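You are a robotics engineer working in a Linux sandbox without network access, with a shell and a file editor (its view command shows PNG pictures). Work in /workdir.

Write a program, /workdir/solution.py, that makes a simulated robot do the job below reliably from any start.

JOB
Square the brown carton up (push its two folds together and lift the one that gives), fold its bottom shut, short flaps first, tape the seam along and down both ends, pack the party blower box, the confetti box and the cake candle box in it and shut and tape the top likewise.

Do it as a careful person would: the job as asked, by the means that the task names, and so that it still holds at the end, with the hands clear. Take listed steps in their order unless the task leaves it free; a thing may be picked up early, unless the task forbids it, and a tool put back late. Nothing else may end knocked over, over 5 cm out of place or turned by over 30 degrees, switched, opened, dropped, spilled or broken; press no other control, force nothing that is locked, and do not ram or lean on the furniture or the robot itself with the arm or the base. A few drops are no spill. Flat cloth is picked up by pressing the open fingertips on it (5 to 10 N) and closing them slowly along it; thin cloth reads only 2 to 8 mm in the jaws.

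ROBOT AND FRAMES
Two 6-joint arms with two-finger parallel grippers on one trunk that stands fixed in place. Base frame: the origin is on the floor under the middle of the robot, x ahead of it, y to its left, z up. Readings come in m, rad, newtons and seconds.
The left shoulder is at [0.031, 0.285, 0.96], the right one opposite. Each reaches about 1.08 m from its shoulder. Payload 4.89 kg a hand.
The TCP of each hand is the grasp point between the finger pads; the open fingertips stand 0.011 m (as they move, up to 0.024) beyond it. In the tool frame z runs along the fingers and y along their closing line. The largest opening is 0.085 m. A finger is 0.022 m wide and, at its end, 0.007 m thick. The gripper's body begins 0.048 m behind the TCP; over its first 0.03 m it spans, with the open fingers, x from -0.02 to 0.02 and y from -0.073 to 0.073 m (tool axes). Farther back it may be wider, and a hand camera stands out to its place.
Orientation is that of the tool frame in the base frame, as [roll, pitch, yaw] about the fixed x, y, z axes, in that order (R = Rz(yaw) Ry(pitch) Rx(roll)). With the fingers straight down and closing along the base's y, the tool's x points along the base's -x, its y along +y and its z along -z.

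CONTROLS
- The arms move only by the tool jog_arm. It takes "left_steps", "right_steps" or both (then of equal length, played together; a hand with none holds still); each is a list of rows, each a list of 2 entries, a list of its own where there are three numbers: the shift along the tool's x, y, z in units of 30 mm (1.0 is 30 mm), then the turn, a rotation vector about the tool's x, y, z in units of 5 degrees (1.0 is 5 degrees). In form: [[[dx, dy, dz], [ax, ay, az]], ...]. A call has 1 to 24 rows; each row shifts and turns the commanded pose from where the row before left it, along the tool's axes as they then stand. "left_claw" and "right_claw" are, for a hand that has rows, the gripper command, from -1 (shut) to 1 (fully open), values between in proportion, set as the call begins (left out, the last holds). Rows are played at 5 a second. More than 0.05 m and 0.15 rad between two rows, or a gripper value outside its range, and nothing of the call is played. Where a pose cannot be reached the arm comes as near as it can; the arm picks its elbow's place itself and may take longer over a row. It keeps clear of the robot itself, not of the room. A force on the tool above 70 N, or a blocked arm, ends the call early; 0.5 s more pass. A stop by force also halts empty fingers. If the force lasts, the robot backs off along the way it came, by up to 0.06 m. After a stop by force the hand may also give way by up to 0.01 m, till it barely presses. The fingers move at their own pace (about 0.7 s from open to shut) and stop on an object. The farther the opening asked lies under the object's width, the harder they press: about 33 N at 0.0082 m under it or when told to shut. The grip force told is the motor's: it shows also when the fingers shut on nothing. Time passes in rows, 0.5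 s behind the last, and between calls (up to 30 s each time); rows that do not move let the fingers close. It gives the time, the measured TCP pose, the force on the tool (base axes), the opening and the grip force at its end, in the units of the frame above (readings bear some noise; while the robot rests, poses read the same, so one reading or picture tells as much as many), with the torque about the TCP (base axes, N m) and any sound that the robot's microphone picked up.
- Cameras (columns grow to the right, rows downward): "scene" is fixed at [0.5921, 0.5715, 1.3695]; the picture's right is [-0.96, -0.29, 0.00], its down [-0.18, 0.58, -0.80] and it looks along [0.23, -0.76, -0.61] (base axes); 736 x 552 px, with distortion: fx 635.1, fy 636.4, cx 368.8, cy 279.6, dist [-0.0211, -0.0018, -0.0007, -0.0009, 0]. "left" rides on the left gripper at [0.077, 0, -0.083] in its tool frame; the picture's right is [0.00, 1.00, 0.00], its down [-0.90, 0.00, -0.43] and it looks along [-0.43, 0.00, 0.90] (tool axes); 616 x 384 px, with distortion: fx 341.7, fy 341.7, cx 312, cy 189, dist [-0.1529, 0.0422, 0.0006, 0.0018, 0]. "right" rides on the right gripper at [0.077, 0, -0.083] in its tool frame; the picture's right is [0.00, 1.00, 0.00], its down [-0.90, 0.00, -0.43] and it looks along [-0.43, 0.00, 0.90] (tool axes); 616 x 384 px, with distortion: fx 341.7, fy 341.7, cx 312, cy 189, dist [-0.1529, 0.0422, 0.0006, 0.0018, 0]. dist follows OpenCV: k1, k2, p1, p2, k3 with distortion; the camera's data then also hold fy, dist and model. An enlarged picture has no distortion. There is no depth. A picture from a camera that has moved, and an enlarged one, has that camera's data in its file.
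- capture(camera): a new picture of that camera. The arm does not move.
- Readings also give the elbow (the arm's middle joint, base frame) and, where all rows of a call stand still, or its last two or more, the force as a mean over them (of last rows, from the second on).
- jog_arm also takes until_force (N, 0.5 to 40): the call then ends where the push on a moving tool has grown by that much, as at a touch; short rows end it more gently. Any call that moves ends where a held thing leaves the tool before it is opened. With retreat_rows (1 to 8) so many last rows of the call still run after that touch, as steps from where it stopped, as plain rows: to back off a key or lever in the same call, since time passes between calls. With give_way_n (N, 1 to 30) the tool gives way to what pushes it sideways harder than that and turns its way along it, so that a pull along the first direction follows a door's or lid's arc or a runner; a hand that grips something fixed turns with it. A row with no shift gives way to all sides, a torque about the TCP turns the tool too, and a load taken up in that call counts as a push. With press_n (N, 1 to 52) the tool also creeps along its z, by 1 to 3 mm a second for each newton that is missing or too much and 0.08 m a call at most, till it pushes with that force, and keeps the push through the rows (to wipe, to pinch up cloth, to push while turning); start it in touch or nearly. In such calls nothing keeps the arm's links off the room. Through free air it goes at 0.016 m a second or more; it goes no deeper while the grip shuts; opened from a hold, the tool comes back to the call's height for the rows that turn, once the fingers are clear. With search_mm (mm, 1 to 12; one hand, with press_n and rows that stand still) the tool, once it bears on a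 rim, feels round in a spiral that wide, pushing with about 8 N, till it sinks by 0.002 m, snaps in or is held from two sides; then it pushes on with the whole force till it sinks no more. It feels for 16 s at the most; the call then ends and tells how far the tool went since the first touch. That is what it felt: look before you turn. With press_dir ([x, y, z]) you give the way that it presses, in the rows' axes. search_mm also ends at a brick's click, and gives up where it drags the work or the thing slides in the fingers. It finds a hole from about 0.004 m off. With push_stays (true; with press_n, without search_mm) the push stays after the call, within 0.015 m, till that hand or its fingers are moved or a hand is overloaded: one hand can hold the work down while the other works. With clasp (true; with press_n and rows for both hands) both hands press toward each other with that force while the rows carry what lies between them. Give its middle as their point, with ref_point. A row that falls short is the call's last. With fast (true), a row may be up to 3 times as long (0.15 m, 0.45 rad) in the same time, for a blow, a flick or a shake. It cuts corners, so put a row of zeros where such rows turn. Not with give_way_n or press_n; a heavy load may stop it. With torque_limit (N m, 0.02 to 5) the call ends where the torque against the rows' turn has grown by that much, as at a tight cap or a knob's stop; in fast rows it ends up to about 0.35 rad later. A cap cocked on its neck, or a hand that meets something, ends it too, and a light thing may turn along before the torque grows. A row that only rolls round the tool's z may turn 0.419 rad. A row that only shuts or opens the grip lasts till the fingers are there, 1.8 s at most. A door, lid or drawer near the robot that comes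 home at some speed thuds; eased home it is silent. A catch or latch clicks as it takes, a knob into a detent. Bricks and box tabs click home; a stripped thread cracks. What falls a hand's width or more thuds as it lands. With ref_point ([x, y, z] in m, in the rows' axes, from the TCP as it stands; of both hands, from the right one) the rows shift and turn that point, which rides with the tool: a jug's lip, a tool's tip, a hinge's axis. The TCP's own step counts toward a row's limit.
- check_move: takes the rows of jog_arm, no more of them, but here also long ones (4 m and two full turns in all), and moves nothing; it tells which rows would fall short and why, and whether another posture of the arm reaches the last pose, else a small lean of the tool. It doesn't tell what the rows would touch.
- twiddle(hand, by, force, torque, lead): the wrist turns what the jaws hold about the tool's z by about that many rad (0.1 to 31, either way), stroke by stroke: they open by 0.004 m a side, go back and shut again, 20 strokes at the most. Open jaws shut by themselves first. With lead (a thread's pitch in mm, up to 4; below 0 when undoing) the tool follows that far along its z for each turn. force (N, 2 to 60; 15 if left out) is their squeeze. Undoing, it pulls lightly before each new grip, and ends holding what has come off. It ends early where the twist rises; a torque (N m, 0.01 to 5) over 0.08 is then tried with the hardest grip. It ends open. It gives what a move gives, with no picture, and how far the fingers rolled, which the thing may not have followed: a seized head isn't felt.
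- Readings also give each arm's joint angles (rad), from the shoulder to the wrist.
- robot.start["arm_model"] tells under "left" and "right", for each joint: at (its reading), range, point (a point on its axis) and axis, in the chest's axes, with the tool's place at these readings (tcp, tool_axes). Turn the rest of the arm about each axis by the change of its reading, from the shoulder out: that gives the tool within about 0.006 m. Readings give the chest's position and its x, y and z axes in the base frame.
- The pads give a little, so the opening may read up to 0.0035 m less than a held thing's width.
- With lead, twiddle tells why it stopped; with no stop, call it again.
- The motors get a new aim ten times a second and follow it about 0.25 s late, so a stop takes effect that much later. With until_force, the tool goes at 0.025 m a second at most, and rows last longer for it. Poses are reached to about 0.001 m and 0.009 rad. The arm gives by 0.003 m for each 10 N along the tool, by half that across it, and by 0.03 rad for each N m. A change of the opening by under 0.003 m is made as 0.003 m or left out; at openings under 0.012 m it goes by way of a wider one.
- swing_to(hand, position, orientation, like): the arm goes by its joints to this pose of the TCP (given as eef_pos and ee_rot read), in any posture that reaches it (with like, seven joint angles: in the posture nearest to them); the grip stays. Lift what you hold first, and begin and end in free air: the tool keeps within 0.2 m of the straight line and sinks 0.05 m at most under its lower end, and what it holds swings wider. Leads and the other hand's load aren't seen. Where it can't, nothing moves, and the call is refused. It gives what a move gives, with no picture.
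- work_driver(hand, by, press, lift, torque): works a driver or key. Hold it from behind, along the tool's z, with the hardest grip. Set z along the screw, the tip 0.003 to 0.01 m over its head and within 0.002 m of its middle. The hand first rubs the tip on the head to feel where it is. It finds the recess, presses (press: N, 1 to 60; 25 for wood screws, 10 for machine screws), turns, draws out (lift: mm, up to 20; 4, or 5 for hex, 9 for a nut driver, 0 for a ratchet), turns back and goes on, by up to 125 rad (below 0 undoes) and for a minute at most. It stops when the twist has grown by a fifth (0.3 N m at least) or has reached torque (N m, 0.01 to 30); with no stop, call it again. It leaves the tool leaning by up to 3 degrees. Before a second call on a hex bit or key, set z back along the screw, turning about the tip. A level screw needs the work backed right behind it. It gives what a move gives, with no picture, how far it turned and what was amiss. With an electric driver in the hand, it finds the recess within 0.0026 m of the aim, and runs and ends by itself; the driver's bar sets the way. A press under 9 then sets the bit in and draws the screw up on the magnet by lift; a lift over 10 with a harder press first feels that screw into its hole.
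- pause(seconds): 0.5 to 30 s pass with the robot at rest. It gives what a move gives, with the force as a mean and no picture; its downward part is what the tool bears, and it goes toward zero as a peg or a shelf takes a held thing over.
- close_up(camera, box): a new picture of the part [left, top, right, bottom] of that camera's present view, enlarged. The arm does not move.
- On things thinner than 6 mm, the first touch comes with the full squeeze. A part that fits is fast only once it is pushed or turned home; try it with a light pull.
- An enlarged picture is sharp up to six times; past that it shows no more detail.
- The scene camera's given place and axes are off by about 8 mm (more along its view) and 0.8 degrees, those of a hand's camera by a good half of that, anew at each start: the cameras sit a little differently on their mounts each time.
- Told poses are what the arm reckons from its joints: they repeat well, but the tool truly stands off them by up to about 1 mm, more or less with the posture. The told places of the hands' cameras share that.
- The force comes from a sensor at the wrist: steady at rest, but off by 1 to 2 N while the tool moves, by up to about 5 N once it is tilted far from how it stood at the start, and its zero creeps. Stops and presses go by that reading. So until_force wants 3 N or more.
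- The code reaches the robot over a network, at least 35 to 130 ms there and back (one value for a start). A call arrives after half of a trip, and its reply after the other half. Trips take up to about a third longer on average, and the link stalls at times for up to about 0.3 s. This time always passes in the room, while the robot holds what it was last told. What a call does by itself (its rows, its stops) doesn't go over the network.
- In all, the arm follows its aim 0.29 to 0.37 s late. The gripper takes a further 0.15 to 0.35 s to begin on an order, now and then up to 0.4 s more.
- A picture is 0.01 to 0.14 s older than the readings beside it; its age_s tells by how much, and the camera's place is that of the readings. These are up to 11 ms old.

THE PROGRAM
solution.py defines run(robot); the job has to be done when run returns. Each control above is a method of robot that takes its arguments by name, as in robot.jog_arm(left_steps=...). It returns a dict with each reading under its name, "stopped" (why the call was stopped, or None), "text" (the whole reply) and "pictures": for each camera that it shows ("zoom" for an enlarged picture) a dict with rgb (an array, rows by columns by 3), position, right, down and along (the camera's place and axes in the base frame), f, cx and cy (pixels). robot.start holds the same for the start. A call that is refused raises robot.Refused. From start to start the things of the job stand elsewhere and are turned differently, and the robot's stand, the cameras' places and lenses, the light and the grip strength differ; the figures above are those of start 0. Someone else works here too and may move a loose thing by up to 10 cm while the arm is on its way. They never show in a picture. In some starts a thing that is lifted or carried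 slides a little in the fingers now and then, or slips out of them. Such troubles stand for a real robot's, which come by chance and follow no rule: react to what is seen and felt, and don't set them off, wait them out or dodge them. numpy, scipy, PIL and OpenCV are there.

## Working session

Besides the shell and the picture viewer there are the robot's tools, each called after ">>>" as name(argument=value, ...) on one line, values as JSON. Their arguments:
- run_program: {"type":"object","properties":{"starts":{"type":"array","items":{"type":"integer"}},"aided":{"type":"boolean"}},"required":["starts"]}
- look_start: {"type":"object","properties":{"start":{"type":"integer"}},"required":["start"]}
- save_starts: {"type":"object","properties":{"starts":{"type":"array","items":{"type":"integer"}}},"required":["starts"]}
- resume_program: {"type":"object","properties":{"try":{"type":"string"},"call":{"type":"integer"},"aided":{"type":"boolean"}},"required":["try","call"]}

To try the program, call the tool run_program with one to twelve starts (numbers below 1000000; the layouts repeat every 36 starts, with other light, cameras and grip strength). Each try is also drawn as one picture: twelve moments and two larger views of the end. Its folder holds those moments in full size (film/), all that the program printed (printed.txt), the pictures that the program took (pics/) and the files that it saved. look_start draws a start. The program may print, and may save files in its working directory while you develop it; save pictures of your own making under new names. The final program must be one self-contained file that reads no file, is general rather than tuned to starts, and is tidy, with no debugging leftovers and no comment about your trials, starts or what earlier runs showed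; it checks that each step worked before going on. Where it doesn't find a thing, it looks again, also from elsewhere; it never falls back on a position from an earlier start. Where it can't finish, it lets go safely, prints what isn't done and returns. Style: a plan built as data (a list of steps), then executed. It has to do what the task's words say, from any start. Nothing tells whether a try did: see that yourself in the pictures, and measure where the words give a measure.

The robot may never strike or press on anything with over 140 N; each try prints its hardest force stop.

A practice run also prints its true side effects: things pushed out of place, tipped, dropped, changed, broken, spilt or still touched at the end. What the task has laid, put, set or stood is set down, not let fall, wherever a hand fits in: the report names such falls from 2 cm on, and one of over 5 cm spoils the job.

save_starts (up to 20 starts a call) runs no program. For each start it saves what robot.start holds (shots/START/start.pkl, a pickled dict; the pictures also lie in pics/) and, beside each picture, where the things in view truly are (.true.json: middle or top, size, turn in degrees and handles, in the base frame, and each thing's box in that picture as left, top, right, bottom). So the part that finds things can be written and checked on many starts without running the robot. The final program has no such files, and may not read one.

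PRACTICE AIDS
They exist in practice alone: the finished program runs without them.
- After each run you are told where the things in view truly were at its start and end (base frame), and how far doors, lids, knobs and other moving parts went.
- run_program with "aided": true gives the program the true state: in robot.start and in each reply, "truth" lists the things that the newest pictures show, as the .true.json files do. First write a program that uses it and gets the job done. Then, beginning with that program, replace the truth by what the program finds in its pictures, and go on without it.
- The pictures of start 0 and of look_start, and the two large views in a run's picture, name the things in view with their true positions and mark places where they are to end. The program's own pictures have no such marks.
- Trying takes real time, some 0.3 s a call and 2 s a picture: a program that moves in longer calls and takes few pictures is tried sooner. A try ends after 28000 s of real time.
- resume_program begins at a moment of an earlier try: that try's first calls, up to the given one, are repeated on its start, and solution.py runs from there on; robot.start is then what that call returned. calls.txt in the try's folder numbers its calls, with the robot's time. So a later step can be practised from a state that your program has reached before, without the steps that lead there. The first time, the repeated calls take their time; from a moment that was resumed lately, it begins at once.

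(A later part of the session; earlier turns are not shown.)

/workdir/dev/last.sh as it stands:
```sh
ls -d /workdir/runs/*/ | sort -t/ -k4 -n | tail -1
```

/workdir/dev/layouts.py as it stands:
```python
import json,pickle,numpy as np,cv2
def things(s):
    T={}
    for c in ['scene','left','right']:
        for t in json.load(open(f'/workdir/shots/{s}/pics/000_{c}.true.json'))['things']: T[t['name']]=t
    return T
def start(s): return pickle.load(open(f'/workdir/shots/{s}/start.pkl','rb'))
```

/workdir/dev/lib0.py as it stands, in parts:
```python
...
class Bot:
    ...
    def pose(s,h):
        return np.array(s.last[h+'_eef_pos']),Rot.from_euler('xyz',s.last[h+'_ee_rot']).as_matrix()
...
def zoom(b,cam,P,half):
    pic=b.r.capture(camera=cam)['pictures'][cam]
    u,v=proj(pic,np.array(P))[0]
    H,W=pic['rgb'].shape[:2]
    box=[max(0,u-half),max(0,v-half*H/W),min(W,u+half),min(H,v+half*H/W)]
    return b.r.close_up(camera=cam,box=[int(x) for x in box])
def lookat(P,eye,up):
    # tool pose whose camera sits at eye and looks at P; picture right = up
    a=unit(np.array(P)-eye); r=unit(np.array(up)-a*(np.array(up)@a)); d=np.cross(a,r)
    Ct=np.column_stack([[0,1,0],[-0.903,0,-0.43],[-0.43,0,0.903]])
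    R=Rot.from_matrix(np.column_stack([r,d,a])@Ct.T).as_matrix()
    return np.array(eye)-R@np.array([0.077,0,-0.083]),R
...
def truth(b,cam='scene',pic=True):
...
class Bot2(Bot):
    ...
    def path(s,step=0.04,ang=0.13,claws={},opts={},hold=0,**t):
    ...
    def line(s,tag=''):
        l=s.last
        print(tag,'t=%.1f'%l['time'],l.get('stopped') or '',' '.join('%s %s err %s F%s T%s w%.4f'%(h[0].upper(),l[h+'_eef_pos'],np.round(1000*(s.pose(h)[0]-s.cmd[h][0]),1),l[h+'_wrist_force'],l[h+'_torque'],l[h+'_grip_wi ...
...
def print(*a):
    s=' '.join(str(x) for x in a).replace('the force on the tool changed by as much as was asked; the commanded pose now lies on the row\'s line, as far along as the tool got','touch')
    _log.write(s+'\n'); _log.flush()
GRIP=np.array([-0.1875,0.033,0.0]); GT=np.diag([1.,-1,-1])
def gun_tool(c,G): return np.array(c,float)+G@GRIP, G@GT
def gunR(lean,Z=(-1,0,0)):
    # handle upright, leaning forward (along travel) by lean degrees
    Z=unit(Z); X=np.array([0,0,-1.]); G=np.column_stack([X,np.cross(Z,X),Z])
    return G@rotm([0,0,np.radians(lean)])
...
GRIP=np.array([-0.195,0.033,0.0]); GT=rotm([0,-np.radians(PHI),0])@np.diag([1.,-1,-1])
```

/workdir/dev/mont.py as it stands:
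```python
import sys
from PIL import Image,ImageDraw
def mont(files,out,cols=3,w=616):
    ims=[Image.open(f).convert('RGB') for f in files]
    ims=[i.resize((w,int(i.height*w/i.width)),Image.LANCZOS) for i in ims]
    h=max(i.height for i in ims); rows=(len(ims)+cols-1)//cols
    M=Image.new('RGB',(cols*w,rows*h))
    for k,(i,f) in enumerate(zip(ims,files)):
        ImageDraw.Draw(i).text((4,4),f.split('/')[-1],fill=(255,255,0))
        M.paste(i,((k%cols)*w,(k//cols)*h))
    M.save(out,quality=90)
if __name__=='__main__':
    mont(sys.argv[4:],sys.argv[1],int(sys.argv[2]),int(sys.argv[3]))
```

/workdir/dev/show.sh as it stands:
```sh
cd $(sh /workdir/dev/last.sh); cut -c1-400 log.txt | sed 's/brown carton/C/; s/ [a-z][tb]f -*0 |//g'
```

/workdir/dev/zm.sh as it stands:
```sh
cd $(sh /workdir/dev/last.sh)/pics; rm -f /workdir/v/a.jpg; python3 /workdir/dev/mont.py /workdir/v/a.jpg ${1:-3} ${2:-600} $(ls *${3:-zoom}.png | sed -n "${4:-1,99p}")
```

>>> resume_program(try="016_start9", call=14, aided=true)

```text
start 9: the program ran to its end; ended at 85 s after 39 calls; force stops 0; side effects: parcel board was pushed out of place; parcel gun is still touched; picture: runs/017_start9/film.png
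truly, at the start (base frame, m): brown carton middle [0.78, -0.185, 0.742], turned -90.0 degrees; party blower box middle [0.714, 0.096, 0.768], turned -5.0 degrees; brown carton inside top [0.735, -0.185, 0.818], turned -90.0 degrees; confetti box middle [0.719, 0.191, 0.767], turned -1.0 degrees; cake candle box middle [0.709, 0.001, 0.763], turned -5.0 degrees; brown carton back bottom flap middle [0.691, -0.335, 0.751], turned to 0.0 degrees (shut 90.0, open 0.0); brown carton back wall middle [0.78, -0.335, 0.751], turned to 178.0 degrees (shut 90.0, open 0.0); order board middle [0.714, 0.096, 0.745], turned -3.0 degrees; red tape gun middle [0.791, -0.58, 0.769], turned 0.0 degrees; brown carton back top flap middle [0.869, -0.335, 0.751], turned to 0.0 degrees (shut 90.0, open 0.0); brown carton front bottom flap middle [0.691, -0.185, 0.742], turned to 0.0 degrees (shut 90.0, open 0.0); brown carton left bottom flap middle [0.695, -0.15, 0.748], turned to 0.0 degrees (shut 90.0, open 0.0); brown carton left wall middle [0.78, -0.15, 0.748], turned to 2.0 degrees (shut 90.0, open 0.0); brown carton front top flap middle [0.869, -0.185, 0.742], turned to 0.0 degrees (shut 90.0, open 0.0); brown carton left top flap middle [0.865, -0.15, 0.748], turned to 0.0 degrees (shut 90.0, open 0.0)
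truly, at the end (base frame, m): brown carton middle [0.798, -0.094, 0.742], turned -95.0 degrees; party blower box middle [0.72, 0.156, 0.768], turned -4.0 degrees; brown carton inside top [0.754, -0.09, 0.818], turned -95.0 degrees; confetti box middle [0.724, 0.25, 0.767], turned 0.0 degrees; cake candle box middle [0.715, 0.061, 0.763], turned -5.0 degrees; red tape gun middle [0.744, -0.457, 0.848], turned 142.0 degrees; brown carton left bottom flap middle [0.717, -0.052, 0.748], turned to 0.1 degrees (shut 90.0, open 0.0); brown carton front bottom flap middle [0.71, -0.087, 0.742], turned to 0.1 degrees (shut 90.0, open 0.0); order board middle [0.721, 0.162, 0.745], turned -3.0 degrees; brown carton left wall middle [0.801, -0.059, 0.748], turned to 2.0 degrees (shut 90.0, open 0.0); brown carton right bottom flap middle [0.698, -0.271, 0.744], turned to -0.0 degrees (shut 90.0, open 0.0); brown carton back wall middle [0.786, -0.243, 0.751], turned to 178.0 degrees (shut 90.0, open 0.0); brown carton back top flap middle [0.874, -0.251, 0.751], turned to 0.0 degrees (shut 90.0, open 0.0); brown carton back bottom flap middle [0.697, -0.236, 0.751], turned to 0.4 degrees (shut 90.0, open 0.0); brown carton left top flap middle [0.886, -0.066, 0.748], turned to 0.0 degrees (shut 90.0, open 0.0); brown carton front top flap middle [0.887, -0.102, 0.742], turned to -0.0 degrees (shut 90.0, open 0.0)
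truly, parts that move: brown carton back bottom flap turns from 90 (shut) to 0 (open) degrees: 0 at the start, 0 to 0.5 on the way, 0.4 at the end; brown carton back wall turns from 90 (shut) to 0 (open) degrees: 178 at the start, 178 to 178 on the way, 178 at the end; brown carton back top flap turns from 90 (shut) to 0 (open) degrees: 0 at the start, 0 to 0 on the way, 0 at the end; brown carton front bottom flap turns from 90 (shut) to 0 (open) degrees: 0 at the start, 0 to 0.1 on the way, 0.1 at the end; brown carton left bottom flap turns from 90 (shut) to 0 (open) degrees: 0 at the start, 0 to 0.1 on the way, 0.1 at the end; brown carton left wall turns from 90 (shut) to 0 (open) degrees: 2 at the start, 2 to 2 on the way, 2 at the end; brown carton front top flap turns from 90 (shut) to 0 (open) degrees: 0 at the start, 0 to 0 on the way, -0 at the end; brown carton left top flap turns from 90 (shut) to 0 (open) degrees: 0 at the start, 0 to 0 on the way, 0 at the end
```

```bash
cd /workdir; sh dev/show.sh | sed 's/L \[.*R \[/R [/' ; sh dev/zm.sh 3 616 zoom
```

```text
lean 30 t=40.6  R [0.78, -0.3113, 0.9861] err [ 0.  -0.2  0.7] F[-1.9, -0.7, -3.7] T[0.26, -0.14, 0.11] w0.0245
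[0.106, 0.522, 0.0, 1.801, 3.154, 2.005, -0.305]
touch t=43.4 stopped in row 6 (right hand): touch R [0.7802, -0.3115, 0.946] err [0. 0. 0.] F[-2.1, -0.5, -1.3] T[0.02, -0.16, 0.06] w0.0245
[ 0.7806 -0.3807  0.7607]
press t=45.9  R [0.7793, -0.3101, 0.9448] err [-0.7  1.   6.7] F[-1.8, 0.5, 9.6] T[-0.61, -0.04, 0.1] w0.0245
-0.37 t=47.3  R [0.7794, -0.3012, 0.943] err [-0.6 -0.1  4.9] F[-1.9, -2.2, 5.8] T[-0.8, -0.04, 0.07] w0.0248
[ 0.78   -0.3756  0.7598]
-0.35 t=48.8  R [0.7793, -0.2813, 0.9435] err [-0.7 -0.2  5.4] F[-1.4, -2.2, 6.4] T[-0.88, 0.0, 0.1] w0.0248
[ 0.7801 -0.3561  0.7604]
-0.32 t=50.7  R [0.7793, -0.2516, 0.9443] err [-0.7 -0.5  6.2] F[-1.8, -2.6, 7.2] T[-0.93, 0.0, 0.12] w0.0248
[ 0.7799 -0.3268  0.7614]
lift t=52.5  R [0.7802, -0.2511, 0.9621] err [ 0.2 -0.   1. ] F[-1.0, -0.6, -4.1] T[0.22, -0.1, 0.03] w0.0248
[ 0.7805 -0.3196  0.7766]
  T: C [0.78, -0.185, 0.742] yaw -90.0 tilt 0 | bw 178 | lw 2 | red tape gun [0.776, -0.295, 0.926] yaw -90.0 tilt 90
lean 60 t=54.5  R [0.7799, -0.2276, 0.9273] err [-0.1  0.   1.2] F[-2.6, -0.9, -3.6] T[0.34, -0.15, 0.22] w0.0248
[0.346, 0.86, 0.0, 1.597, 3.374, 2.524, -0.62]
touch t=57.6 stopped in row 7 (right hand): touch R [0.7804, -0.2273, 0.8834] err [0. 0. 0.] F[-2.2, -0.6, -2.1] T[0.04, -0.12, 0.15] w0.0248
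[ 0.781  -0.3808  0.7587]
press t=60.1  R [0.7792, -0.2275, 0.8796] err [-0.8  0.1  2.8] F[-2.4, -0.1, 4.5] T[-0.92, -0.17, 0.25] w0.0245
-0.37 t=61.5  R [0.7794, -0.2185, 0.8791] err [-0.6 -0.9  2.3] F[-2.7, -2.2, 4.0] T[-1.02, -0.12, 0.19] w0.0245
[ 0.779  -0.375   0.7582]
-0.35 t=63.0  R [0.7792, -0.1987, 0.8799] err [-0.8 -1.1  3.1] F[-2.2, -2.5, 4.0] T[-1.21, -0.24, 0.2] w0.0245
[ 0.7779 -0.3549  0.7585]
-0.32 t=64.9  R [0.7792, -0.1757, 0.881] err [-0.8 -8.1  4.2] F[-2.6, -2.6, 4.5] T[-1.13, -0.16, 0.21] w0.0245
[ 0.7779 -0.3319  0.7596]
lift t=66.7  R [0.7796, -0.1748, 0.9009] err [-0.4 -7.2  1.1] F[-2.3, -0.5, -4.3] T[0.26, -0.2, 0.13] w0.0248
[ 0.7787 -0.3253  0.7726]
  T: C [0.78, -0.185, 0.742] yaw -90.0 tilt 0 | bw 178 | lw 2 | red tape gun [0.775, -0.231, 0.89] yaw -91.0 tilt 89
lean -35 t=71.2  R [0.7792, -0.5253, 0.9367] err [-0.8 -6.4 -4.1] F[-0.1, -0.2, -3.6] T[-0.18, -0.02, 0.05] w0.0215
[-0.588, 0.567, 0.0, 1.864, 3.0, 0.747, -0.063]
touch t=75.7  R [0.7789, -0.5246, 0.8769] err [-1.1 -5.7 -3.9] F[-0.3, -0.7, -3.0] T[-0.18, 0.02, 0.09] w0.0215
[ 0.7793 -0.3841  0.7377]
press t=78.2  R [0.7789, -0.5248, 0.8731] err [-1.1 -5.9  2.6] F[1.6, -0.2, 12.4] T[0.36, 0.64, -0.05] w0.0220
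-0.37 t=79.5  R [0.7784, -0.5155, 0.8722] err [-1.6 -6.6  1.7] F[0.6, -1.1, 10.8] T[0.12, 0.83, 0.06] w0.0220
[ 0.7761 -0.3738  0.7343]
-0.35 t=81.1  R [0.7788, -0.4967, 0.8725] err [-1.2 -7.8  2. ] F[0.6, -3.7, 9.1] T[-0.05, 0.71, 0.3] w0.0220
[ 0.7761 -0.3559  0.7336]
-0.32 t=83.0  R [0.779, -0.4668, 0.8695] err [-1.  -7.9 -1. ] F[0.6, -5.8, 1.5] T[-0.25, 0.31, 0.52] w0.0215
[ 0.7765 -0.327   0.7297]
lift t=84.7  R [0.7792, -0.4659, 0.8913] err [-0.8 -7.  -2.2] F[-0.1, -0.3, -3.3] T[-0.16, -0.02, 0.04] w0.0215
[ 0.7795 -0.3252  0.7523]
  T: C [0.798, -0.094, 0.742] yaw -95.0 tilt 0 | bw 178 | lw 2 | red tape gun [0.744, -0.457, 0.848] yaw 142.0 tilt 61
```

View /workdir/v/a.jpg

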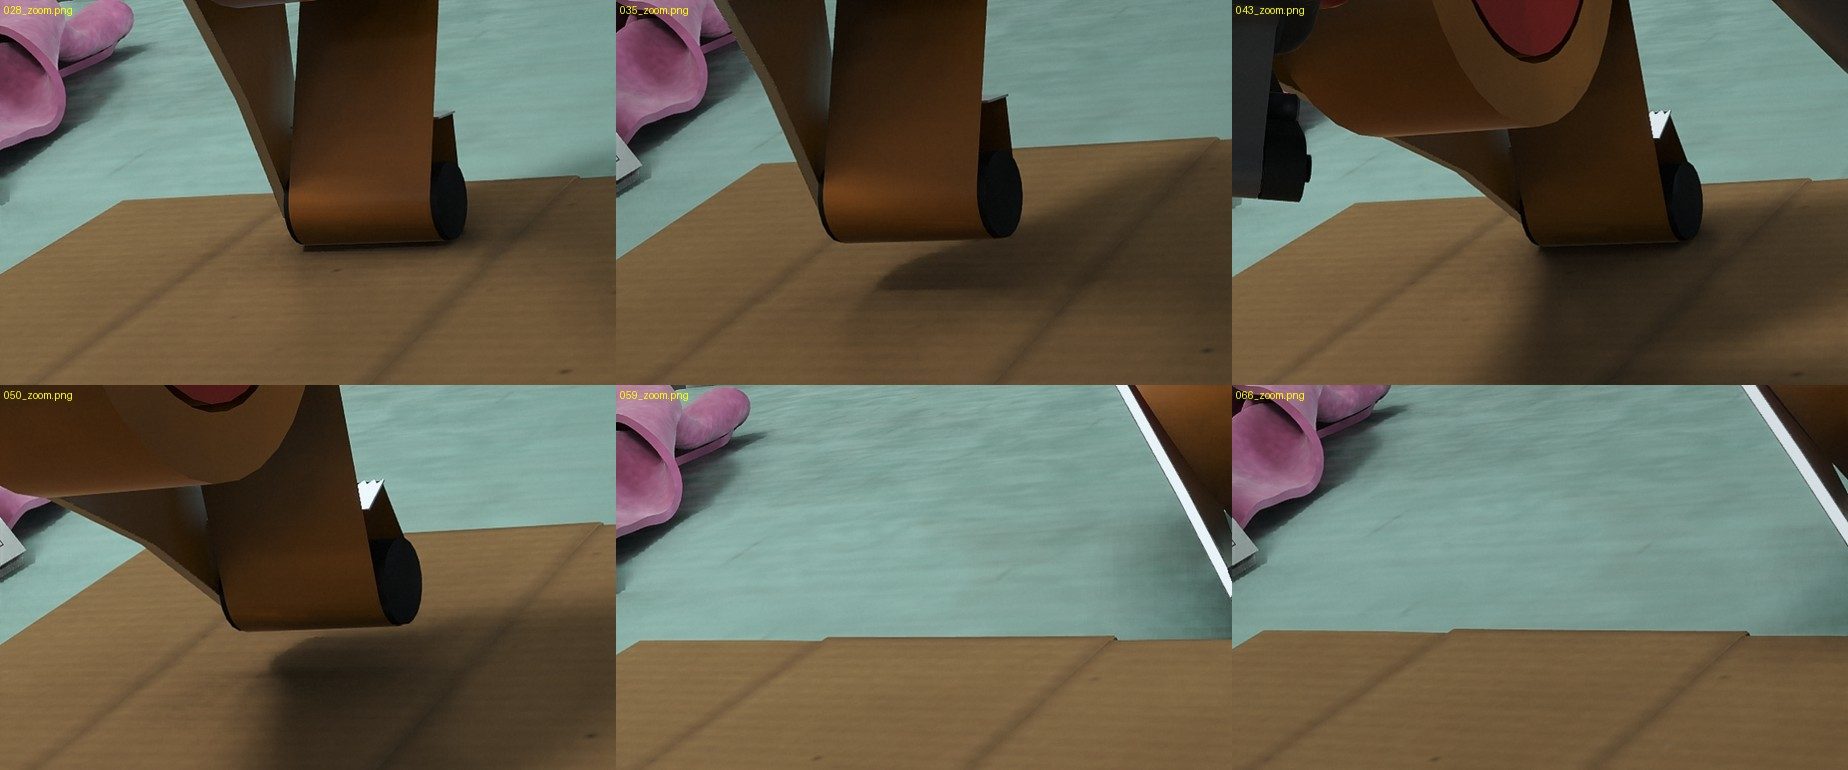

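```bash
cd /workdir/dev; cat > e1.py <<'E'
def run(robot):
    b=Bot2(robot)
    def tip():
        p,R=b.pose('right'); return p-R@GT.T@GRIP
    b.path(left=lookat([0.80,-0.15,0.76],np.array([0.80,0.17,0.93]),[-1,0,0])); b.line()
    Z=(0,-1,0)
    for lean in [-30,0,30]:
        G=gunR(lean,Z)
        b.path(right=gun_tool([0.80,-0.15,0.82],G)); b.line('lean %d'%lean); print(b.last['right_joint angles'])
        b.path(right=gun_tool([0.80,-0.15,0.772],G))
        b.path(right=gun_tool([0.80,-0.15,0.74],G),opts=dict(until_force=4),step=0.004); b.line('touch'); c=tip(); print(c)
        z=c[2]
        b.path(right=gun_tool([0.80,-0.15,z-0.006],G),hold=8); b.line('press')
        zoom(b,'left',[0.78,-0.15,0.77],80)
        for x in [0.79,0.77,0.74,0.71]:
            b.path(right=gun_tool([x,-0.15,z-0.006],G),step=0.005); b.line(x); print(tip())
        b.path(right=gun_tool([x,-0.15,z+0.015],G),step=0.005); b.line('lift'); print(tip())
        zoom(b,'left',[0.75,-0.15,0.77],100)
        truth(b)
E
cat lib0.py e1.py > ../solution.py
```

```text
(no output)
```

>>> resume_program(try="016_start9", call=14, aided=true)

```text
start 9: the program ran to its end; ended at 88 s after 43 calls; force stops 0; side effects: parcel gun is still touched; picture: runs/018_start9/film.png
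truly, at the start (base frame, m): brown carton middle [0.78, -0.185, 0.742], turned -90.0 degrees; party blower box middle [0.714, 0.096, 0.768], turned -5.0 degrees; brown carton inside top [0.735, -0.185, 0.818], turned -90.0 degrees; confetti box middle [0.719, 0.191, 0.767], turned -1.0 degrees; cake candle box middle [0.709, 0.001, 0.763], turned -5.0 degrees; brown carton back bottom flap middle [0.691, -0.335, 0.751], turned to 0.0 degrees (shut 90.0, open 0.0); brown carton back wall middle [0.78, -0.335, 0.751], turned to 178.0 degrees (shut 90.0, open 0.0); order board middle [0.714, 0.096, 0.745], turned -3.0 degrees; red tape gun middle [0.791, -0.58, 0.769], turned 0.0 degrees; brown carton back top flap middle [0.869, -0.335, 0.751], turned to 0.0 degrees (shut 90.0, open 0.0); brown carton front bottom flap middle [0.691, -0.185, 0.742], turned to 0.0 degrees (shut 90.0, open 0.0); brown carton left bottom flap middle [0.695, -0.15, 0.748], turned to 0.0 degrees (shut 90.0, open 0.0); brown carton left wall middle [0.78, -0.15, 0.748], turned to 2.0 degrees (shut 90.0, open 0.0); brown carton front top flap middle [0.869, -0.185, 0.742], turned to 0.0 degrees (shut 90.0, open 0.0); brown carton left top flap middle [0.865, -0.15, 0.748], turned to 0.0 degrees (shut 90.0, open 0.0)
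truly, at the end (base frame, m): brown carton middle [0.78, -0.185, 0.742], turned -90.0 degrees; party blower box middle [0.714, 0.096, 0.768], turned -5.0 degrees; confetti box middle [0.719, 0.191, 0.767], turned -1.0 degrees; cake candle box middle [0.709, 0.001, 0.763], turned -5.0 degrees; red tape gun middle [0.682, -0.155, 0.927], turned 0.0 degrees; order board middle [0.714, 0.096, 0.745], turned -3.0 degrees; brown carton left bottom flap middle [0.695, -0.15, 0.748], turned to 0.4 degrees (shut 90.0, open 0.0); brown carton front bottom flap middle [0.691, -0.185, 0.742], turned to -0.0 degrees (shut 90.0, open 0.0); brown carton left wall middle [0.78, -0.15, 0.748], turned to 2.0 degrees (shut 90.0, open 0.0); brown carton back bottom flap middle [0.691, -0.335, 0.751], turned to 0.0 degrees (shut 90.0, open 0.0); brown carton left top flap middle [0.865, -0.15, 0.748], turned to 0.0 degrees (shut 90.0, open 0.0); brown carton back wall middle [0.78, -0.335, 0.751], turned to 178.0 degrees (shut 90.0, open 0.0); brown carton front top flap middle [0.869, -0.185, 0.742], turned to 0.0 degrees (shut 90.0, open 0.0); brown carton back top flap middle [0.869, -0.335, 0.751], turned to 0.0 degrees (shut 90.0, open 0.0)
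truly, parts that move: brown carton back bottom flap turns from 90 (shut) to 0 (open) degrees: 0 at the start, 0 to 0 on the way, 0 at the end; brown carton back wall turns from 90 (shut) to 0 (open) degrees: 178 at the start, 178 to 178 on the way, 178 at the end; brown carton back top flap turns from 90 (shut) to 0 (open) degrees: 0 at the start, 0 to 0 on the way, 0 at the end; brown carton front bottom flap turns from 90 (shut) to 0 (open) degrees: 0 at the start, 0 to 0 on the way, -0 at the end; brown carton left bottom flap turns from 90 (shut) to 0 (open) degrees: 0 at the start, 0 to 0.4 on the way, 0.4 at the end; brown carton left wall turns from 90 (shut) to 0 (open) degrees: 2 at the start, 2 to 2 on the way, 2 at the end; brown carton front top flap turns from 90 (shut) to 0 (open) degrees: 0 at the start, 0 to 0 on the way, 0 at the end; brown carton left top flap turns from 90 (shut) to 0 (open) degrees: 0 at the start, 0 to 0 on the way, 0 at the end
```

```bash
cd /workdir; sh dev/show.sh | sed 's/L \[.*R \[/R [/' ; sh dev/zm.sh 3 616 zoom
```

```text
 t=40.8 stopped in row 3 (left hand): the arm was blocked (forearm on something outside); the commanded pose is now the measured one R [0.7803, -0.4534, 1.025] err [0. 0. 0.] F[-0.8, -0.3, -3.6] T[0.04, 0.01, 0.0] w0.0248
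lean -30 t=44.3  R [0.9075, -0.1881, 0.979] err [-18.6 -38.1   6.6] F[0.8, 0.4, -3.5] T[-0.07, 0.06, 0.2] w0.0245
[-0.087, 1.276, 0.0, 0.061, 0.991, 0.785, -1.4]
touch t=47.0 stopped in row 5 (right hand): touch R [0.9104, -0.1912, 0.9213] err [0. 0. 0.] F[0.9, 0.5, -2.7] T[-0.06, 0.12, 0.18] w0.0245
[ 0.7926 -0.175   0.7633]
press t=47.9  R [0.9112, -0.1839, 0.9198] err [-14.9 -33.9  10.2] F[0.9, 0.2, -0.6] T[0.0, 0.41, 0.21] w0.0245
0.79 t=49.3  R [0.9017, -0.1825, 0.919] err [-14.4 -32.5   9.4] F[1.7, 1.1, 0.8] T[0.08, 0.57, 0.21] w0.0245
[ 0.7817 -0.1681  0.7624]
0.77 t=50.8  R [0.8815, -0.1792, 0.9183] err [-14.6 -29.2   8.7] F[1.5, -0.1, 2.2] T[0.1, 0.7, 0.22] w0.0245
[ 0.761  -0.1649  0.7621]
0.74 t=52.7  R [0.8527, -0.1747, 0.9172] err [-13.4 -24.7   7.6] F[2.2, 0.1, 4.1] T[0.13, 0.81, 0.19] w0.0245
[ 0.7315 -0.1601  0.7616]
0.71 t=54.6  R [0.8234, -0.1697, 0.9154] err [-12.7 -19.7   5.8] F[2.3, 0.5, 3.7] T[0.1, 0.81, 0.22] w0.0245
[ 0.7022 -0.1553  0.7598]
lift t=56.3  R [0.823, -0.1685, 0.9346] err [-13.1 -18.5   4. ] F[1.0, 0.4, -3.8] T[-0.03, 0.08, 0.19] w0.0245
[ 0.7051 -0.1552  0.7763]
  T: C [0.78, -0.185, 0.742] yaw -90.0 tilt 0 | bw 178 | lw 2 | red tape gun [0.812, -0.174, 0.88] yaw 175.0 tilt 87
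lean 0 t=58.4  R [0.8159, -0.164, 1.0187] err [-17.1 -14.    3.7] F[0.8, 0.4, -3.2] T[-0.07, 0.26, 0.14] w0.0245
[-0.054, 0.613, 0.0, 1.283, 2.04, 0.836, -1.426]
touch t=61.2 stopped in row 5 (right hand): touch R [0.8185, -0.1667, 0.9584] err [0. 0. 0.] F[1.2, -0.2, -2.3] T[0.01, 0.29, 0.19] w0.0245
[ 0.7933 -0.1704  0.7623]
press t=63.9  R [0.8325, -0.1512, 0.9566] err [-0.5 -1.2  5.3] F[1.0, -0.3, 7.9] T[-0.46, 0.8, 0.23] w0.0245
0.79 t=65.2  R [0.8248, -0.1509, 0.957] err [ 1.8 -0.9  5.7] F[2.9, 0.1, 10.6] T[-0.29, 0.48, 0.26] w0.0245
[ 0.793  -0.1525  0.7618]
0.77 t=66.7  R [0.8044, -0.1507, 0.9571] err [ 1.4 -0.7  5.8] F[2.6, 1.2, 9.7] T[-0.28, 0.44, 0.21] w0.0245
[ 0.7726 -0.1519  0.7619]
0.74 t=68.6  R [0.7743, -0.1509, 0.9569] err [ 1.3 -0.9  5.6] F[3.3, 1.2, 10.5] T[-0.28, 0.5, 0.28] w0.0245
[ 0.7428 -0.1521  0.7617]
0.71 t=70.5  R [0.7449, -0.1507, 0.9568] err [ 1.9 -0.7  5.5] F[2.6, 0.8, 10.5] T[-0.29, 0.5, 0.23] w0.0245
[ 0.7128 -0.1519  0.7617]
lift t=72.3  R [0.7432, -0.15, 0.972] err [ 0.2  0.  -0.3] F[0.8, 0.2, -3.6] T[-0.06, 0.24, 0.16] w0.0245
[ 0.7114 -0.1504  0.7768]
  T: C [0.78, -0.185, 0.742] yaw -90.0 tilt 0 | bw 178 | lw 2 | red tape gun [0.76, -0.155, 0.918] yaw -140.0 tilt 90
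lean 30 t=74.3  R [0.7308, -0.1502, 1.0051] err [-0.3 -0.2 -0.3] F[0.7, 0.2, -3.4] T[-0.11, 0.45, 0.14] w0.0245
[-0.063, 0.431, 0.0, 1.792, 2.69, 0.752, -1.651]
touch t=77.0 stopped in row 5 (right hand): touch R [0.731, -0.1503, 0.9483] err [0. 0. 0.] F[0.8, 0.4, -1.4] T[-0.16, 0.3, 0.13] w0.0245
[ 0.8016 -0.1501  0.7635]
press t=79.5  R [0.731, -0.15, 0.9477] err [-0.1  0.   4.8] F[-0.2, 0.5, 8.4] T[-0.32, -0.19, 0.13] w0.0245
0.79 t=80.8  R [0.7218, -0.1507, 0.9471] err [ 0.7 -0.7  4.2] F[1.8, 0.3, 5.5] T[-0.2, -0.42, 0.19] w0.0245
[ 0.7958 -0.1505  0.7637]
0.77 t=82.3  R [0.7015, -0.1502, 0.9471] err [ 0.4 -0.2  4.2] F[1.7, 0.7, 6.4] T[-0.29, -0.39, 0.17] w0.0245
[ 0.7755 -0.15    0.7637]
0.74 t=84.3  R [0.672, -0.1505, 0.9472] err [ 0.9 -0.5  4.3] F[2.0, 0.6, 5.2] T[-0.23, -0.31, 0.21] w0.0245
[ 0.7456 -0.1501  0.7636]
0.71 t=86.2  R [0.6413, -0.1504, 0.9472] err [ 0.2 -0.4  4.3] F[1.7, 0.2, 5.4] T[-0.22, -0.34, 0.2] w0.0245
[ 0.7148 -0.1505  0.7636]
lift t=87.9  R [0.6408, -0.1499, 0.9654] err [-0.3  0.1  1.5] F[0.8, -0.1, -3.9] T[-0.03, 0.42, 0.16] w0.0245
[ 0.7093 -0.1496  0.7799]
  T: C [0.78, -0.185, 0.742] yaw -90.0 tilt 0 | bw 178 | lw 2 | red tape gun [0.682, -0.155, 0.927] yaw 0.0 tilt 90
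```

View /workdir/v/a.jpg

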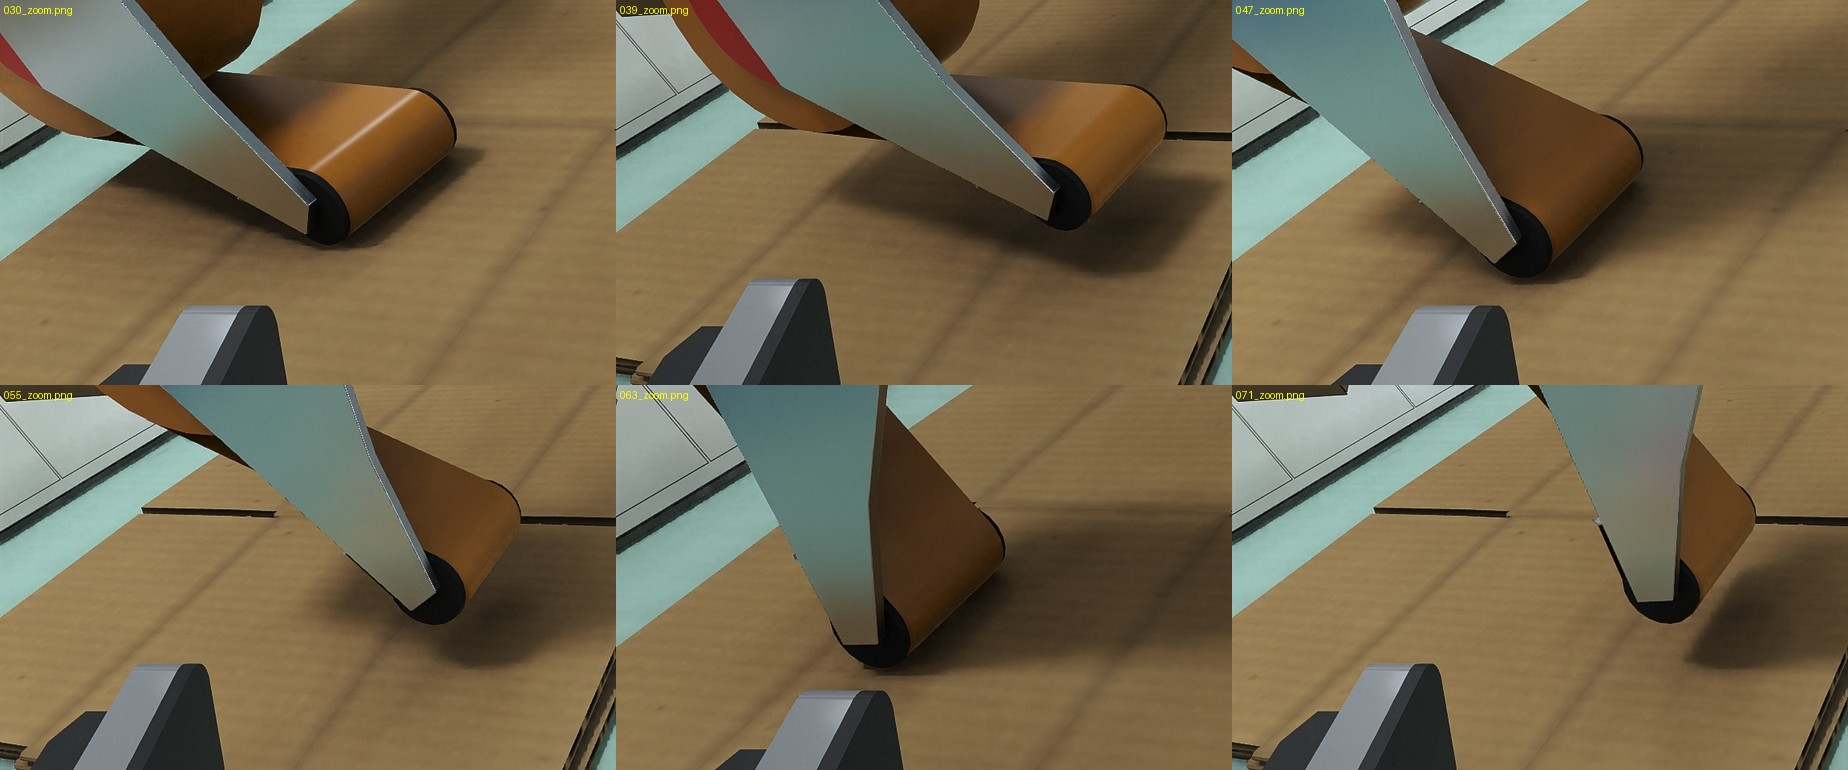

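```bash
cd /workdir/dev; cat > lay2.py <<'E'
from layouts import *
def corners(t,sx=None):
    c=np.array(t['centre'][:2]); a=np.radians(t['yaw']); R=np.array([[np.cos(a),-np.sin(a)],[np.sin(a),np.cos(a)]])
    s=np.array(t['size'][:2])/2
    return np.array([c+R@(s*k) for k in [(1,1),(1,-1),(-1,-1),(-1,1)]])
if __name__=='__main__':
  for s in range(36):
    T=things(s); o='%2d'%s
    for n,k in(('brown carton','C'),('order board','B'),('red tape gun','G'),('carton leaflet','L')):
        t=T.get(n)
        if t is None: o+=' %s -----------------------'%k; continue
        o+=' %s %.2f %5.2f %4.0f'%(k,*t['centre'][:2],t['yaw'])
        if k=='B': o+=' ymin %.2f'%corners(t)[:,1].min()
        if k=='G': o+=' ymax %.2f'%corners(t)[:,1].max()
    o+=' chest %s'%np.round(start(s)['chest position'],3)
    print(o)
E
python3 lay2.py; grep -l . /workdir/runs/014*/log.txt; tail -30 /workdir/runs/014*/log.txt | cut -c1-330; cat /workdir/runs/014*/calls.txt | tr '\n' ';'
```

```text
 0 C 0.79 -0.22 -100 B 0.81  0.10 -174 ymin -0.05 G ----------------------- L ----------------------- chest [-0.   -0.    0.96]
 1 C 0.75 -0.07 -108 B 0.80  0.23  -21 ymin 0.07 G 0.78 -0.53   -5 ymax -0.45 L ----------------------- chest [-0.   -0.    0.96]
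 2 C 0.83 -0.17 -101 B 0.82  0.14 -177 ymin -0.01 G ----------------------- L ----------------------- chest [ 0.   -0.    0.96]
 3 C 0.72 -0.21  -70 B 0.86  0.12  167 ymin -0.03 G ----------------------- L ----------------------- chest [-0.    0.    0.96]
 4 C 0.72 -0.09  -95 B 0.80  0.20   -8 ymin 0.05 G 0.77 -0.51   14 ymax -0.41 L ----------------------- chest [ 0.   -0.    0.96]
 5 C 0.82 -0.09  -97 B 0.89  0.20  141 ymin 0.04 G ----------------------- L ----------------------- chest [ 0.   -0.    0.96]
 6 C 0.79 -0.17  -90 B 0.73  0.14 -153 ymin -0.02 G ----------------------- L ----------------------- chest [-0.   -0.    0.96]
 7 C 0.78 -0.23  -90 B 0.72  0.07 -156 ymin -0.10 G 0.79 -0.63    0 ymax -0.57 L ----------------------- chest [-0.    0.    0.96]
 8 C ----------------------- B 0.85  0.10  -29 ymin -0.06 G ----------------------- L ----------------------- chest [-0.    0.    0.96]
 9 C 0.78 -0.18  -90 B 0.71  0.10   -3 ymin -0.05 G 0.79 -0.58    0 ymax -0.52 L ----------------------- chest [ 0.   -0.    0.96]
10 C 0.78 -0.15  -88 B ----------------------- G ----------------------- L ----------------------- chest [0.   0.   0.96]
11 C 0.74 -0.20 -102 B 0.78  0.06   76 ymin -0.06 G 0.79 -0.60  -18 ymax -0.49 L ----------------------- chest [ 0.   -0.    0.96]
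12 C 0.83 -0.13  -89 B 0.79  0.17  138 ymin 0.01 G 0.83 -0.56  -25 ymax -0.44 L ----------------------- chest [-0.   -0.    0.96]
13 C 0.82 -0.06  -93 B 0.75  0.28  155 ymin 0.12 G 0.79 -0.43    0 ymax -0.37 L ----------------------- chest [ 0.   -0.    0.96]
14 C 0.74 -0.19  -98 B 0.75  0.12 -179 ymin -0.02 G ----------------------- L ----------------------- chest [0.   0.   0.96]
15 C 0.87 -0.14 -115 B 0.90  0.19  -95 ymin 0.09 G ----------------------- L ----------------------- chest [0.   0.   0.96]
16 C 0.82 -0.14  -98 B 0.73  0.15  -14 ymin -0.00 G 0.78 -0.53   -4 ymax -0.45 L ----------------------- chest [0.   0.   0.96]
17 C 0.82 -0.03 -105 B ----------------------- G ----------------------- L ----------------------- chest [-0.    0.    0.96]
18 C 0.79 -0.17  -83 B 0.79  0.14   17 ymin -0.01 G ----------------------- L ----------------------- chest [0.   0.   0.96]
19 C 0.77 -0.06 -109 B 0.81  0.23  -80 ymin 0.12 G ----------------------- L ----------------------- chest [0.   0.   0.96]
20 C 0.74 -0.21 -103 B 0.76  0.07  -93 ymin -0.03 G 0.82 -0.59   14 ymax -0.49 L ----------------------- chest [0.   0.   0.96]
21 C 0.75 -0.23 -107 B 0.80  0.13   12 ymin -0.02 G ----------------------- L ----------------------- chest [-0.   -0.    0.96]
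22 C 0.78 -0.20  -79 B ----------------------- G ----------------------- L ----------------------- chest [ 0.   -0.    0.96]
23 C 0.84 -0.21  -98 B ----------------------- G 0.85 -0.58    4 ymax -0.51 L ----------------------- chest [0.   0.   0.96]
24 C 0.82 -0.20 -115 B 0.81  0.14  -55 ymin -0.01 G ----------------------- L ----------------------- chest [ 0.   -0.    0.96]
25 C 0.73 -0.20 -102 B 0.76  0.09  179 ymin -0.05 G ----------------------- L ----------------------- chest [0.   0.   0.96]
26 C 0.73 -0.12  -75 B 0.72  0.20  -30 ymin 0.04 G ----------------------- L ----------------------- chest [-0.    0.    0.96]
27 C 0.75 -0.16 -109 B ----------------------- G ----------------------- L ----------------------- chest [-0.    0.    0.96]
28 C 0.82 -0.18  -82 B 0.77  0.21    2 ymin 0.07 G 0.79 -0.53    7 ymax -0.45 L ----------------------- chest [0.   0.   0.96]
29 C 0.88 -0.23  -90 B 0.88  0.04 -108 ymin -0.08 G 0.89 -0.63    0 ymax -0.57 L ----------------------- chest [ 0.   -0.    0.96]
30 C 0.88 -0.12 -103 B 0.81  0.21  -30 ymin 0.04 G 0.85 -0.50   16 ymax -0.40 L ----------------------- chest [-0.    0.    0.96]
31 C 0.78 -0.18  -90 B 0.72  0.09 -175 ymin -0.06 G ----------------------- L ----------------------- chest [0.   0.   0.96]
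32 C 0.76 -0.20  -79 B 0.76  0.09    5 ymin -0.06 G ----------------------- L ----------------------- chest [-0.   -0.    0.96]
33 C 0.84 -0.02  -83 B 0.86  0.26   72 ymin 0.13 G 0.84 -0.46    2 ymax -0.39 L ----------------------- chest [ 0.   -0.    0.96]
34 C 0.80 -0.11  -97 B 0.78  0.20  -23 ymin 0.03 G 0.82 -0.46  -18 ymax -0.36 L ----------------------- chest [ 0.   -0.    0.96]
35 C 0.76 -0.24  -86 B 0.76  0.06   19 ymin -0.11 G 0.81 -0.64   11 ymax -0.55 L ----------------------- chest [0.   0.   0.96]
/workdir/runs/014_start9/log.txt
-0.11166088254451774
-0.481302661437947
2 t=15.7  L [0.7836, -0.1014, 0.7616] err [ 3.6 15.3  0.1] F[-0.7, 40.9, 4.9] T[0.65, -0.18, -0.39] w0.0508 R [0.7803, -0.491, 0.764] err [  0.3 -14.7   2.5] F[1.2, -40.4, 1.1] T[-0.52, 0.34, 0.09] w0.0505
  T: bbf 0 | brown carton [0.783, -0.222, 0.742] yaw -90.0 tilt 0 | btf 0 | bw 177 | fbf 0 | ftf 0 | lbf 0 | ltf 0 | lw 3 | red tape gun [0.791, -0.58, 0.769] yaw 0.0 tilt 0
4 t=17.0  L [0.7835, -0.1014, 0.7616] err [ 3.5 15.6  0.1] F[-0.1, 40.7, 5.2] T[0.66, 0.05, -0.38] w0.0505 R [0.7807, -0.4909, 0.7689] err [  0.7 -14.6   2.2] F[0.5, -40.1, 1.8] T[-0.55, 0.28, 0.09] w0.0505
  T: bbf 0 | brown carton [0.783, -0.222, 0.742] yaw -90.0 tilt 0 | btf 0 | bw 175 | fbf 0 | ftf 0 | lbf 0 | ltf 0 | lw 5 | red tape gun [0.791, -0.58, 0.769] yaw 0.0 tilt 0
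7 t=18.3  L [0.7826, -0.1018, 0.7616] err [ 2.6 11.4  0.1] F[-0.2, 29.5, 3.1] T[0.45, 0.02, -0.19] w0.0505 R [0.7808, -0.4906, 0.7767] err [ 0.8 -9.7  2.2] F[0.2, -28.0, 2.0] T[-0.4, 0.11, 0.15] w0.0505
  T: bbf 0 | brown carton [0.783, -0.222, 0.742] yaw -90.0 tilt 0 | btf 0 | bw 172 | fbf 0 | ftf 0 | lbf 0 | ltf 0 | lw 8 | red tape gun [0.791, -0.58, 0.769] yaw 0.0 tilt 0
11 t=19.9  L [0.7821, -0.1031, 0.7614] err [ 2.1  7.9 -0.1] F[0.9, 20.3, 1.6] T[0.28, 0.1, -0.1] w0.0505 R [0.7801, -0.491, 0.7865] err [ 0.1 -6.3  1.6] F[-0.2, -18.7, 1.3] T[-0.28, 0.04, 0.07] w0.0505
  T: bbf 0 | brown carton [0.782, -0.224, 0.742] yaw -90.0 tilt 0 | btf 0 | bw 168 | fbf 0 | ftf 0 | lbf 0 | ltf 0 | lw 12 | red tape gun [0.791, -0.58, 0.769] yaw 0.0 tilt 0
18 t=21.4  L [0.7808, -0.1075, 0.7613] err [ 0.8  5.1 -0.2] F[0.3, 13.5, 1.2] T[0.14, 0.02, -0.01] w0.0505 R [0.7798, -0.4918, 0.8032] err [-0.2 -4.1  0.6] F[0.1, -11.8, 1.6] T[-0.2, 0.04, 0.05] w0.0505
  T: bbf 0 | brown carton [0.781, -0.229, 0.742] yaw -90.0 tilt 0 | btf 0 | bw 162 | fbf 0 | ftf 0 | lbf 0 | ltf 0 | lw 18 | red tape gun [0.791, -0.58, 0.769] yaw 0.0 tilt 0
30 t=23.1  L [0.7808, -0.1195, 0.7611] err [ 0.8  3.5 -0.4] F[0.7, 7.9, -1.1] T[0.08, 0.04, 0.04] w0.0505 R [0.7801, -0.492, 0.8326] err [ 0.1 -2.   1.3] F[-0.3, -7.7, 1.6] T[-0.03, -0.01, 0.05] w0.0505
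  T: bbf 0 | brown carton [0.781, -0.241, 0.742] yaw -90.0 tilt 0 | btf 0 | bw 149 | fbf 0 | ftf 0 | lbf 0 | ltf 0 | lw 31 | red tape gun [0.791, -0.58, 0.769] yaw 0.0 tilt 0
45 t=25.0  L [0.78, -0.1433, 0.7612] err [ 0.   2.8 -0.3] F[0.7, 6.7, -1.0] T[0.08, 0.07, 0.07] w0.0505 R [0.7799, -0.4924, 0.8642] err [-0.1 -1.6  1.9] F[-0.5, -5.4, 2.9] T[-0.05, 0.06, 0.07] w0.0505
  T: bbf 0 | brown carton [0.781, -0.266, 0.742] yaw -90.0 tilt 0 | btf 0 | bw 134 | fbf 0 | ftf 0 | lbf 0 | ltf 0 | lw 46 | rbf -0 | red tape gun [0.791, -0.58, 0.769] yaw 0.0 tilt 0
60 t=26.9  L [0.7802, -0.1734, 0.7632] err [0.2 0.2 0.1] F[0.8, 2.8, -1.3] T[0.0, 0.14, 0.05] w0.0505 R [0.7799, -0.4911, 0.886] err [-0.1  0.1 -0.2] F[0.0, -2.3, 0.3] T[-0.04, 0.04, 0.04] w0.0505
  T: bbf 0 | brown carton [0.781, -0.3, 0.744] yaw -90.0 tilt 1 | btf 0 | bw 116 | fbf 0 | ftf 0 | lbf 0 | ltf 0 | lw 64 | rbf -0 | red tape gun [0.791, -0.58, 0.769] yaw 0.0 tilt 0
75 t=28.8  L [0.7801, -0.2055, 0.7643] err [ 0.1 -0.1 -0. ] F[0.6, 2.4, -0.9] T[-0.06, 0.1, 0.0] w0.0505 R [0.7802, -0.4906, 0.9008] err [ 0.2  0.9 -0.4] F[0.1, -1.4, 0.3] T[-0.03, 0.05, 0.03] w0.0505
  T: bbf 0 | brown carton [0.781, -0.335, 0.748] yaw -90.0 tilt 2 | btf 0 | bw 100 | fbf 0 | ftf 0 | lbf 0 | ltf 0 | lw 80 | rbf -0 | red tape gun [0.791, -0.58, 0.769] yaw 0.0 tilt 0
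90 t=30.7  L [0.7799, -0.2414, 0.7642] err [-0.1 -0.   0.1] F[0.2, 2.9, -1.4] T[-0.08, 0.07, 0.01] w0.0505 R [0.7802, -0.4915, 0.9059] err [ 0.2  0.4 -0.4] F[0.2, -1.7, 0.3] T[-0.01, 0.08, 0.04] w0.0505
  T: bbf 0 | brown carton [0.781, -0.372, 0.751] yaw -90.0 tilt 3 | btf 0 | bw 85 | fbf 0 | ftf 0 | lbf 0 | ltf 0 | lw 95 | rbf -0 | red tape gun [0.791, -0.58, 0.769] yaw 0.0 tilt 0
100 t=32.6  L [0.7797, -0.2667, 0.7643] err [-0.3  0.7  0.2] F[0.1, 2.7, -1.2] T[-0.08, 0.05, -0.01] w0.0505 R [0.7794, -0.4912, 0.9037] err [-0.6  0.7 -0.3] F[0.5, -1.4, 0.5] T[-0.02, 0.1, 0.05] w0.0505
  T: bbf 0 | brown carton [0.78, -0.398, 0.751] yaw -90.0 tilt 3 | btf 0 | bw 74 | fbf 0 | ftf 0 | lbf 0 | ltf 0 | lw 106 | rbf -0 | red tape gun [0.791, -0.58, 0.769] yaw 0.0 tilt 0
105 t=34.1  L [0.7813, -0.2778, 0.7651] err [1.3 2.4 1. ] F[-0.1, 8.4, -0.6] T[-0.72, 0.05, -0.05] w0.0505 R [0.78, -0.4933, 0.9012] err [ 0.  -1.4  0. ] F[0.2, -6.9, 0.5] T[-0.11, 0.0, 0.01] w0.0505
  T: bbf 0 | brown carton [0.781, -0.409, 0.751] yaw -90.0 tilt 4 | btf 0 | bw 70 | fbf 0 | ftf 0 | lbf 0 | ltf 0 | lw 110 | rbf -0 | red tape gun [0.791, -0.584, 0.769] yaw 0.0 tilt 0 | rtf -0
off t=36.3  L [0.7798, -0.2794, 0.7649] err [-0.2  0.8  0.8] F[-0.1, 2.3, 0.0] T[-0.04, 0.05, -0.05] w0.0505 R [0.7796, -0.5515, 0.9311] err [-0.4  0.4 -0.1] F[0.0, 0.3, 0.3] T[-0.05, 0.0, -0.01] w0.0505
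  T: bbf 0 | brown carton [0.784, -0.41, 0.754] yaw -88.0 tilt 5 | btf 0 | bw 108 | fbf 0 | ftf 0 | lbf 0 | ltf 0 | lw 72 | rbf -0 | red tape gun [0.792, -0.598, 0.769] yaw -1.0 tilt 0
  T: bbf 0 | brown carton [0.784, -0.41, 0.754] yaw -88.0 tilt 5 | btf 0 | bw 108 | fbf 0 | ftf 0 | lbf 0 | ltf 0 | lw 72 | rbf -0 | red tape gun [0.792, -0.598, 0.769] yaw -1.0 tilt 0
  T: bbf 0 | brown carton [0.784, -0.41, 0.754] yaw -88.0 tilt 5 | btf 0 | bw 109 | fbf 0 | ftf 0 | lbf 0 | ltf 0 | lw 71 | rbf -0 | red tape gun [0.792, -0.598, 0.769] yaw -1.0 tilt 0
1 3.3 s jog_arm;2 4.6 s jog_arm;3 5.6 s jog_arm;4 7.2 s jog_arm;5 8.2 s jog_arm;6 10.0 s jog_arm;7 10.1 s capture;8 11.4 s jog_arm;9 14.2 s jog_arm;10 15.7 s jog_arm;11 17.0 s jog_arm;12 18.3 s jog_arm;13 19.9 s jog_arm;14 21.4 s jog_arm;15 23.1 s jog_arm;16 25.0 s jog_arm;17 25.1 s capture;18 26.9 s jog_arm;19 28.8 s jog_arm;20 30.7 s jog_arm;21 30.8 s capture;22 32.6 s jog_arm;23 34.1 s jog_arm;24 34.2 s capture;25 36.3 s jog_arm;26 36.4 s capture;27 42.0 s pause;28 42.1 s capture;29 62.7 s pause;30 62.8 s capture;
```

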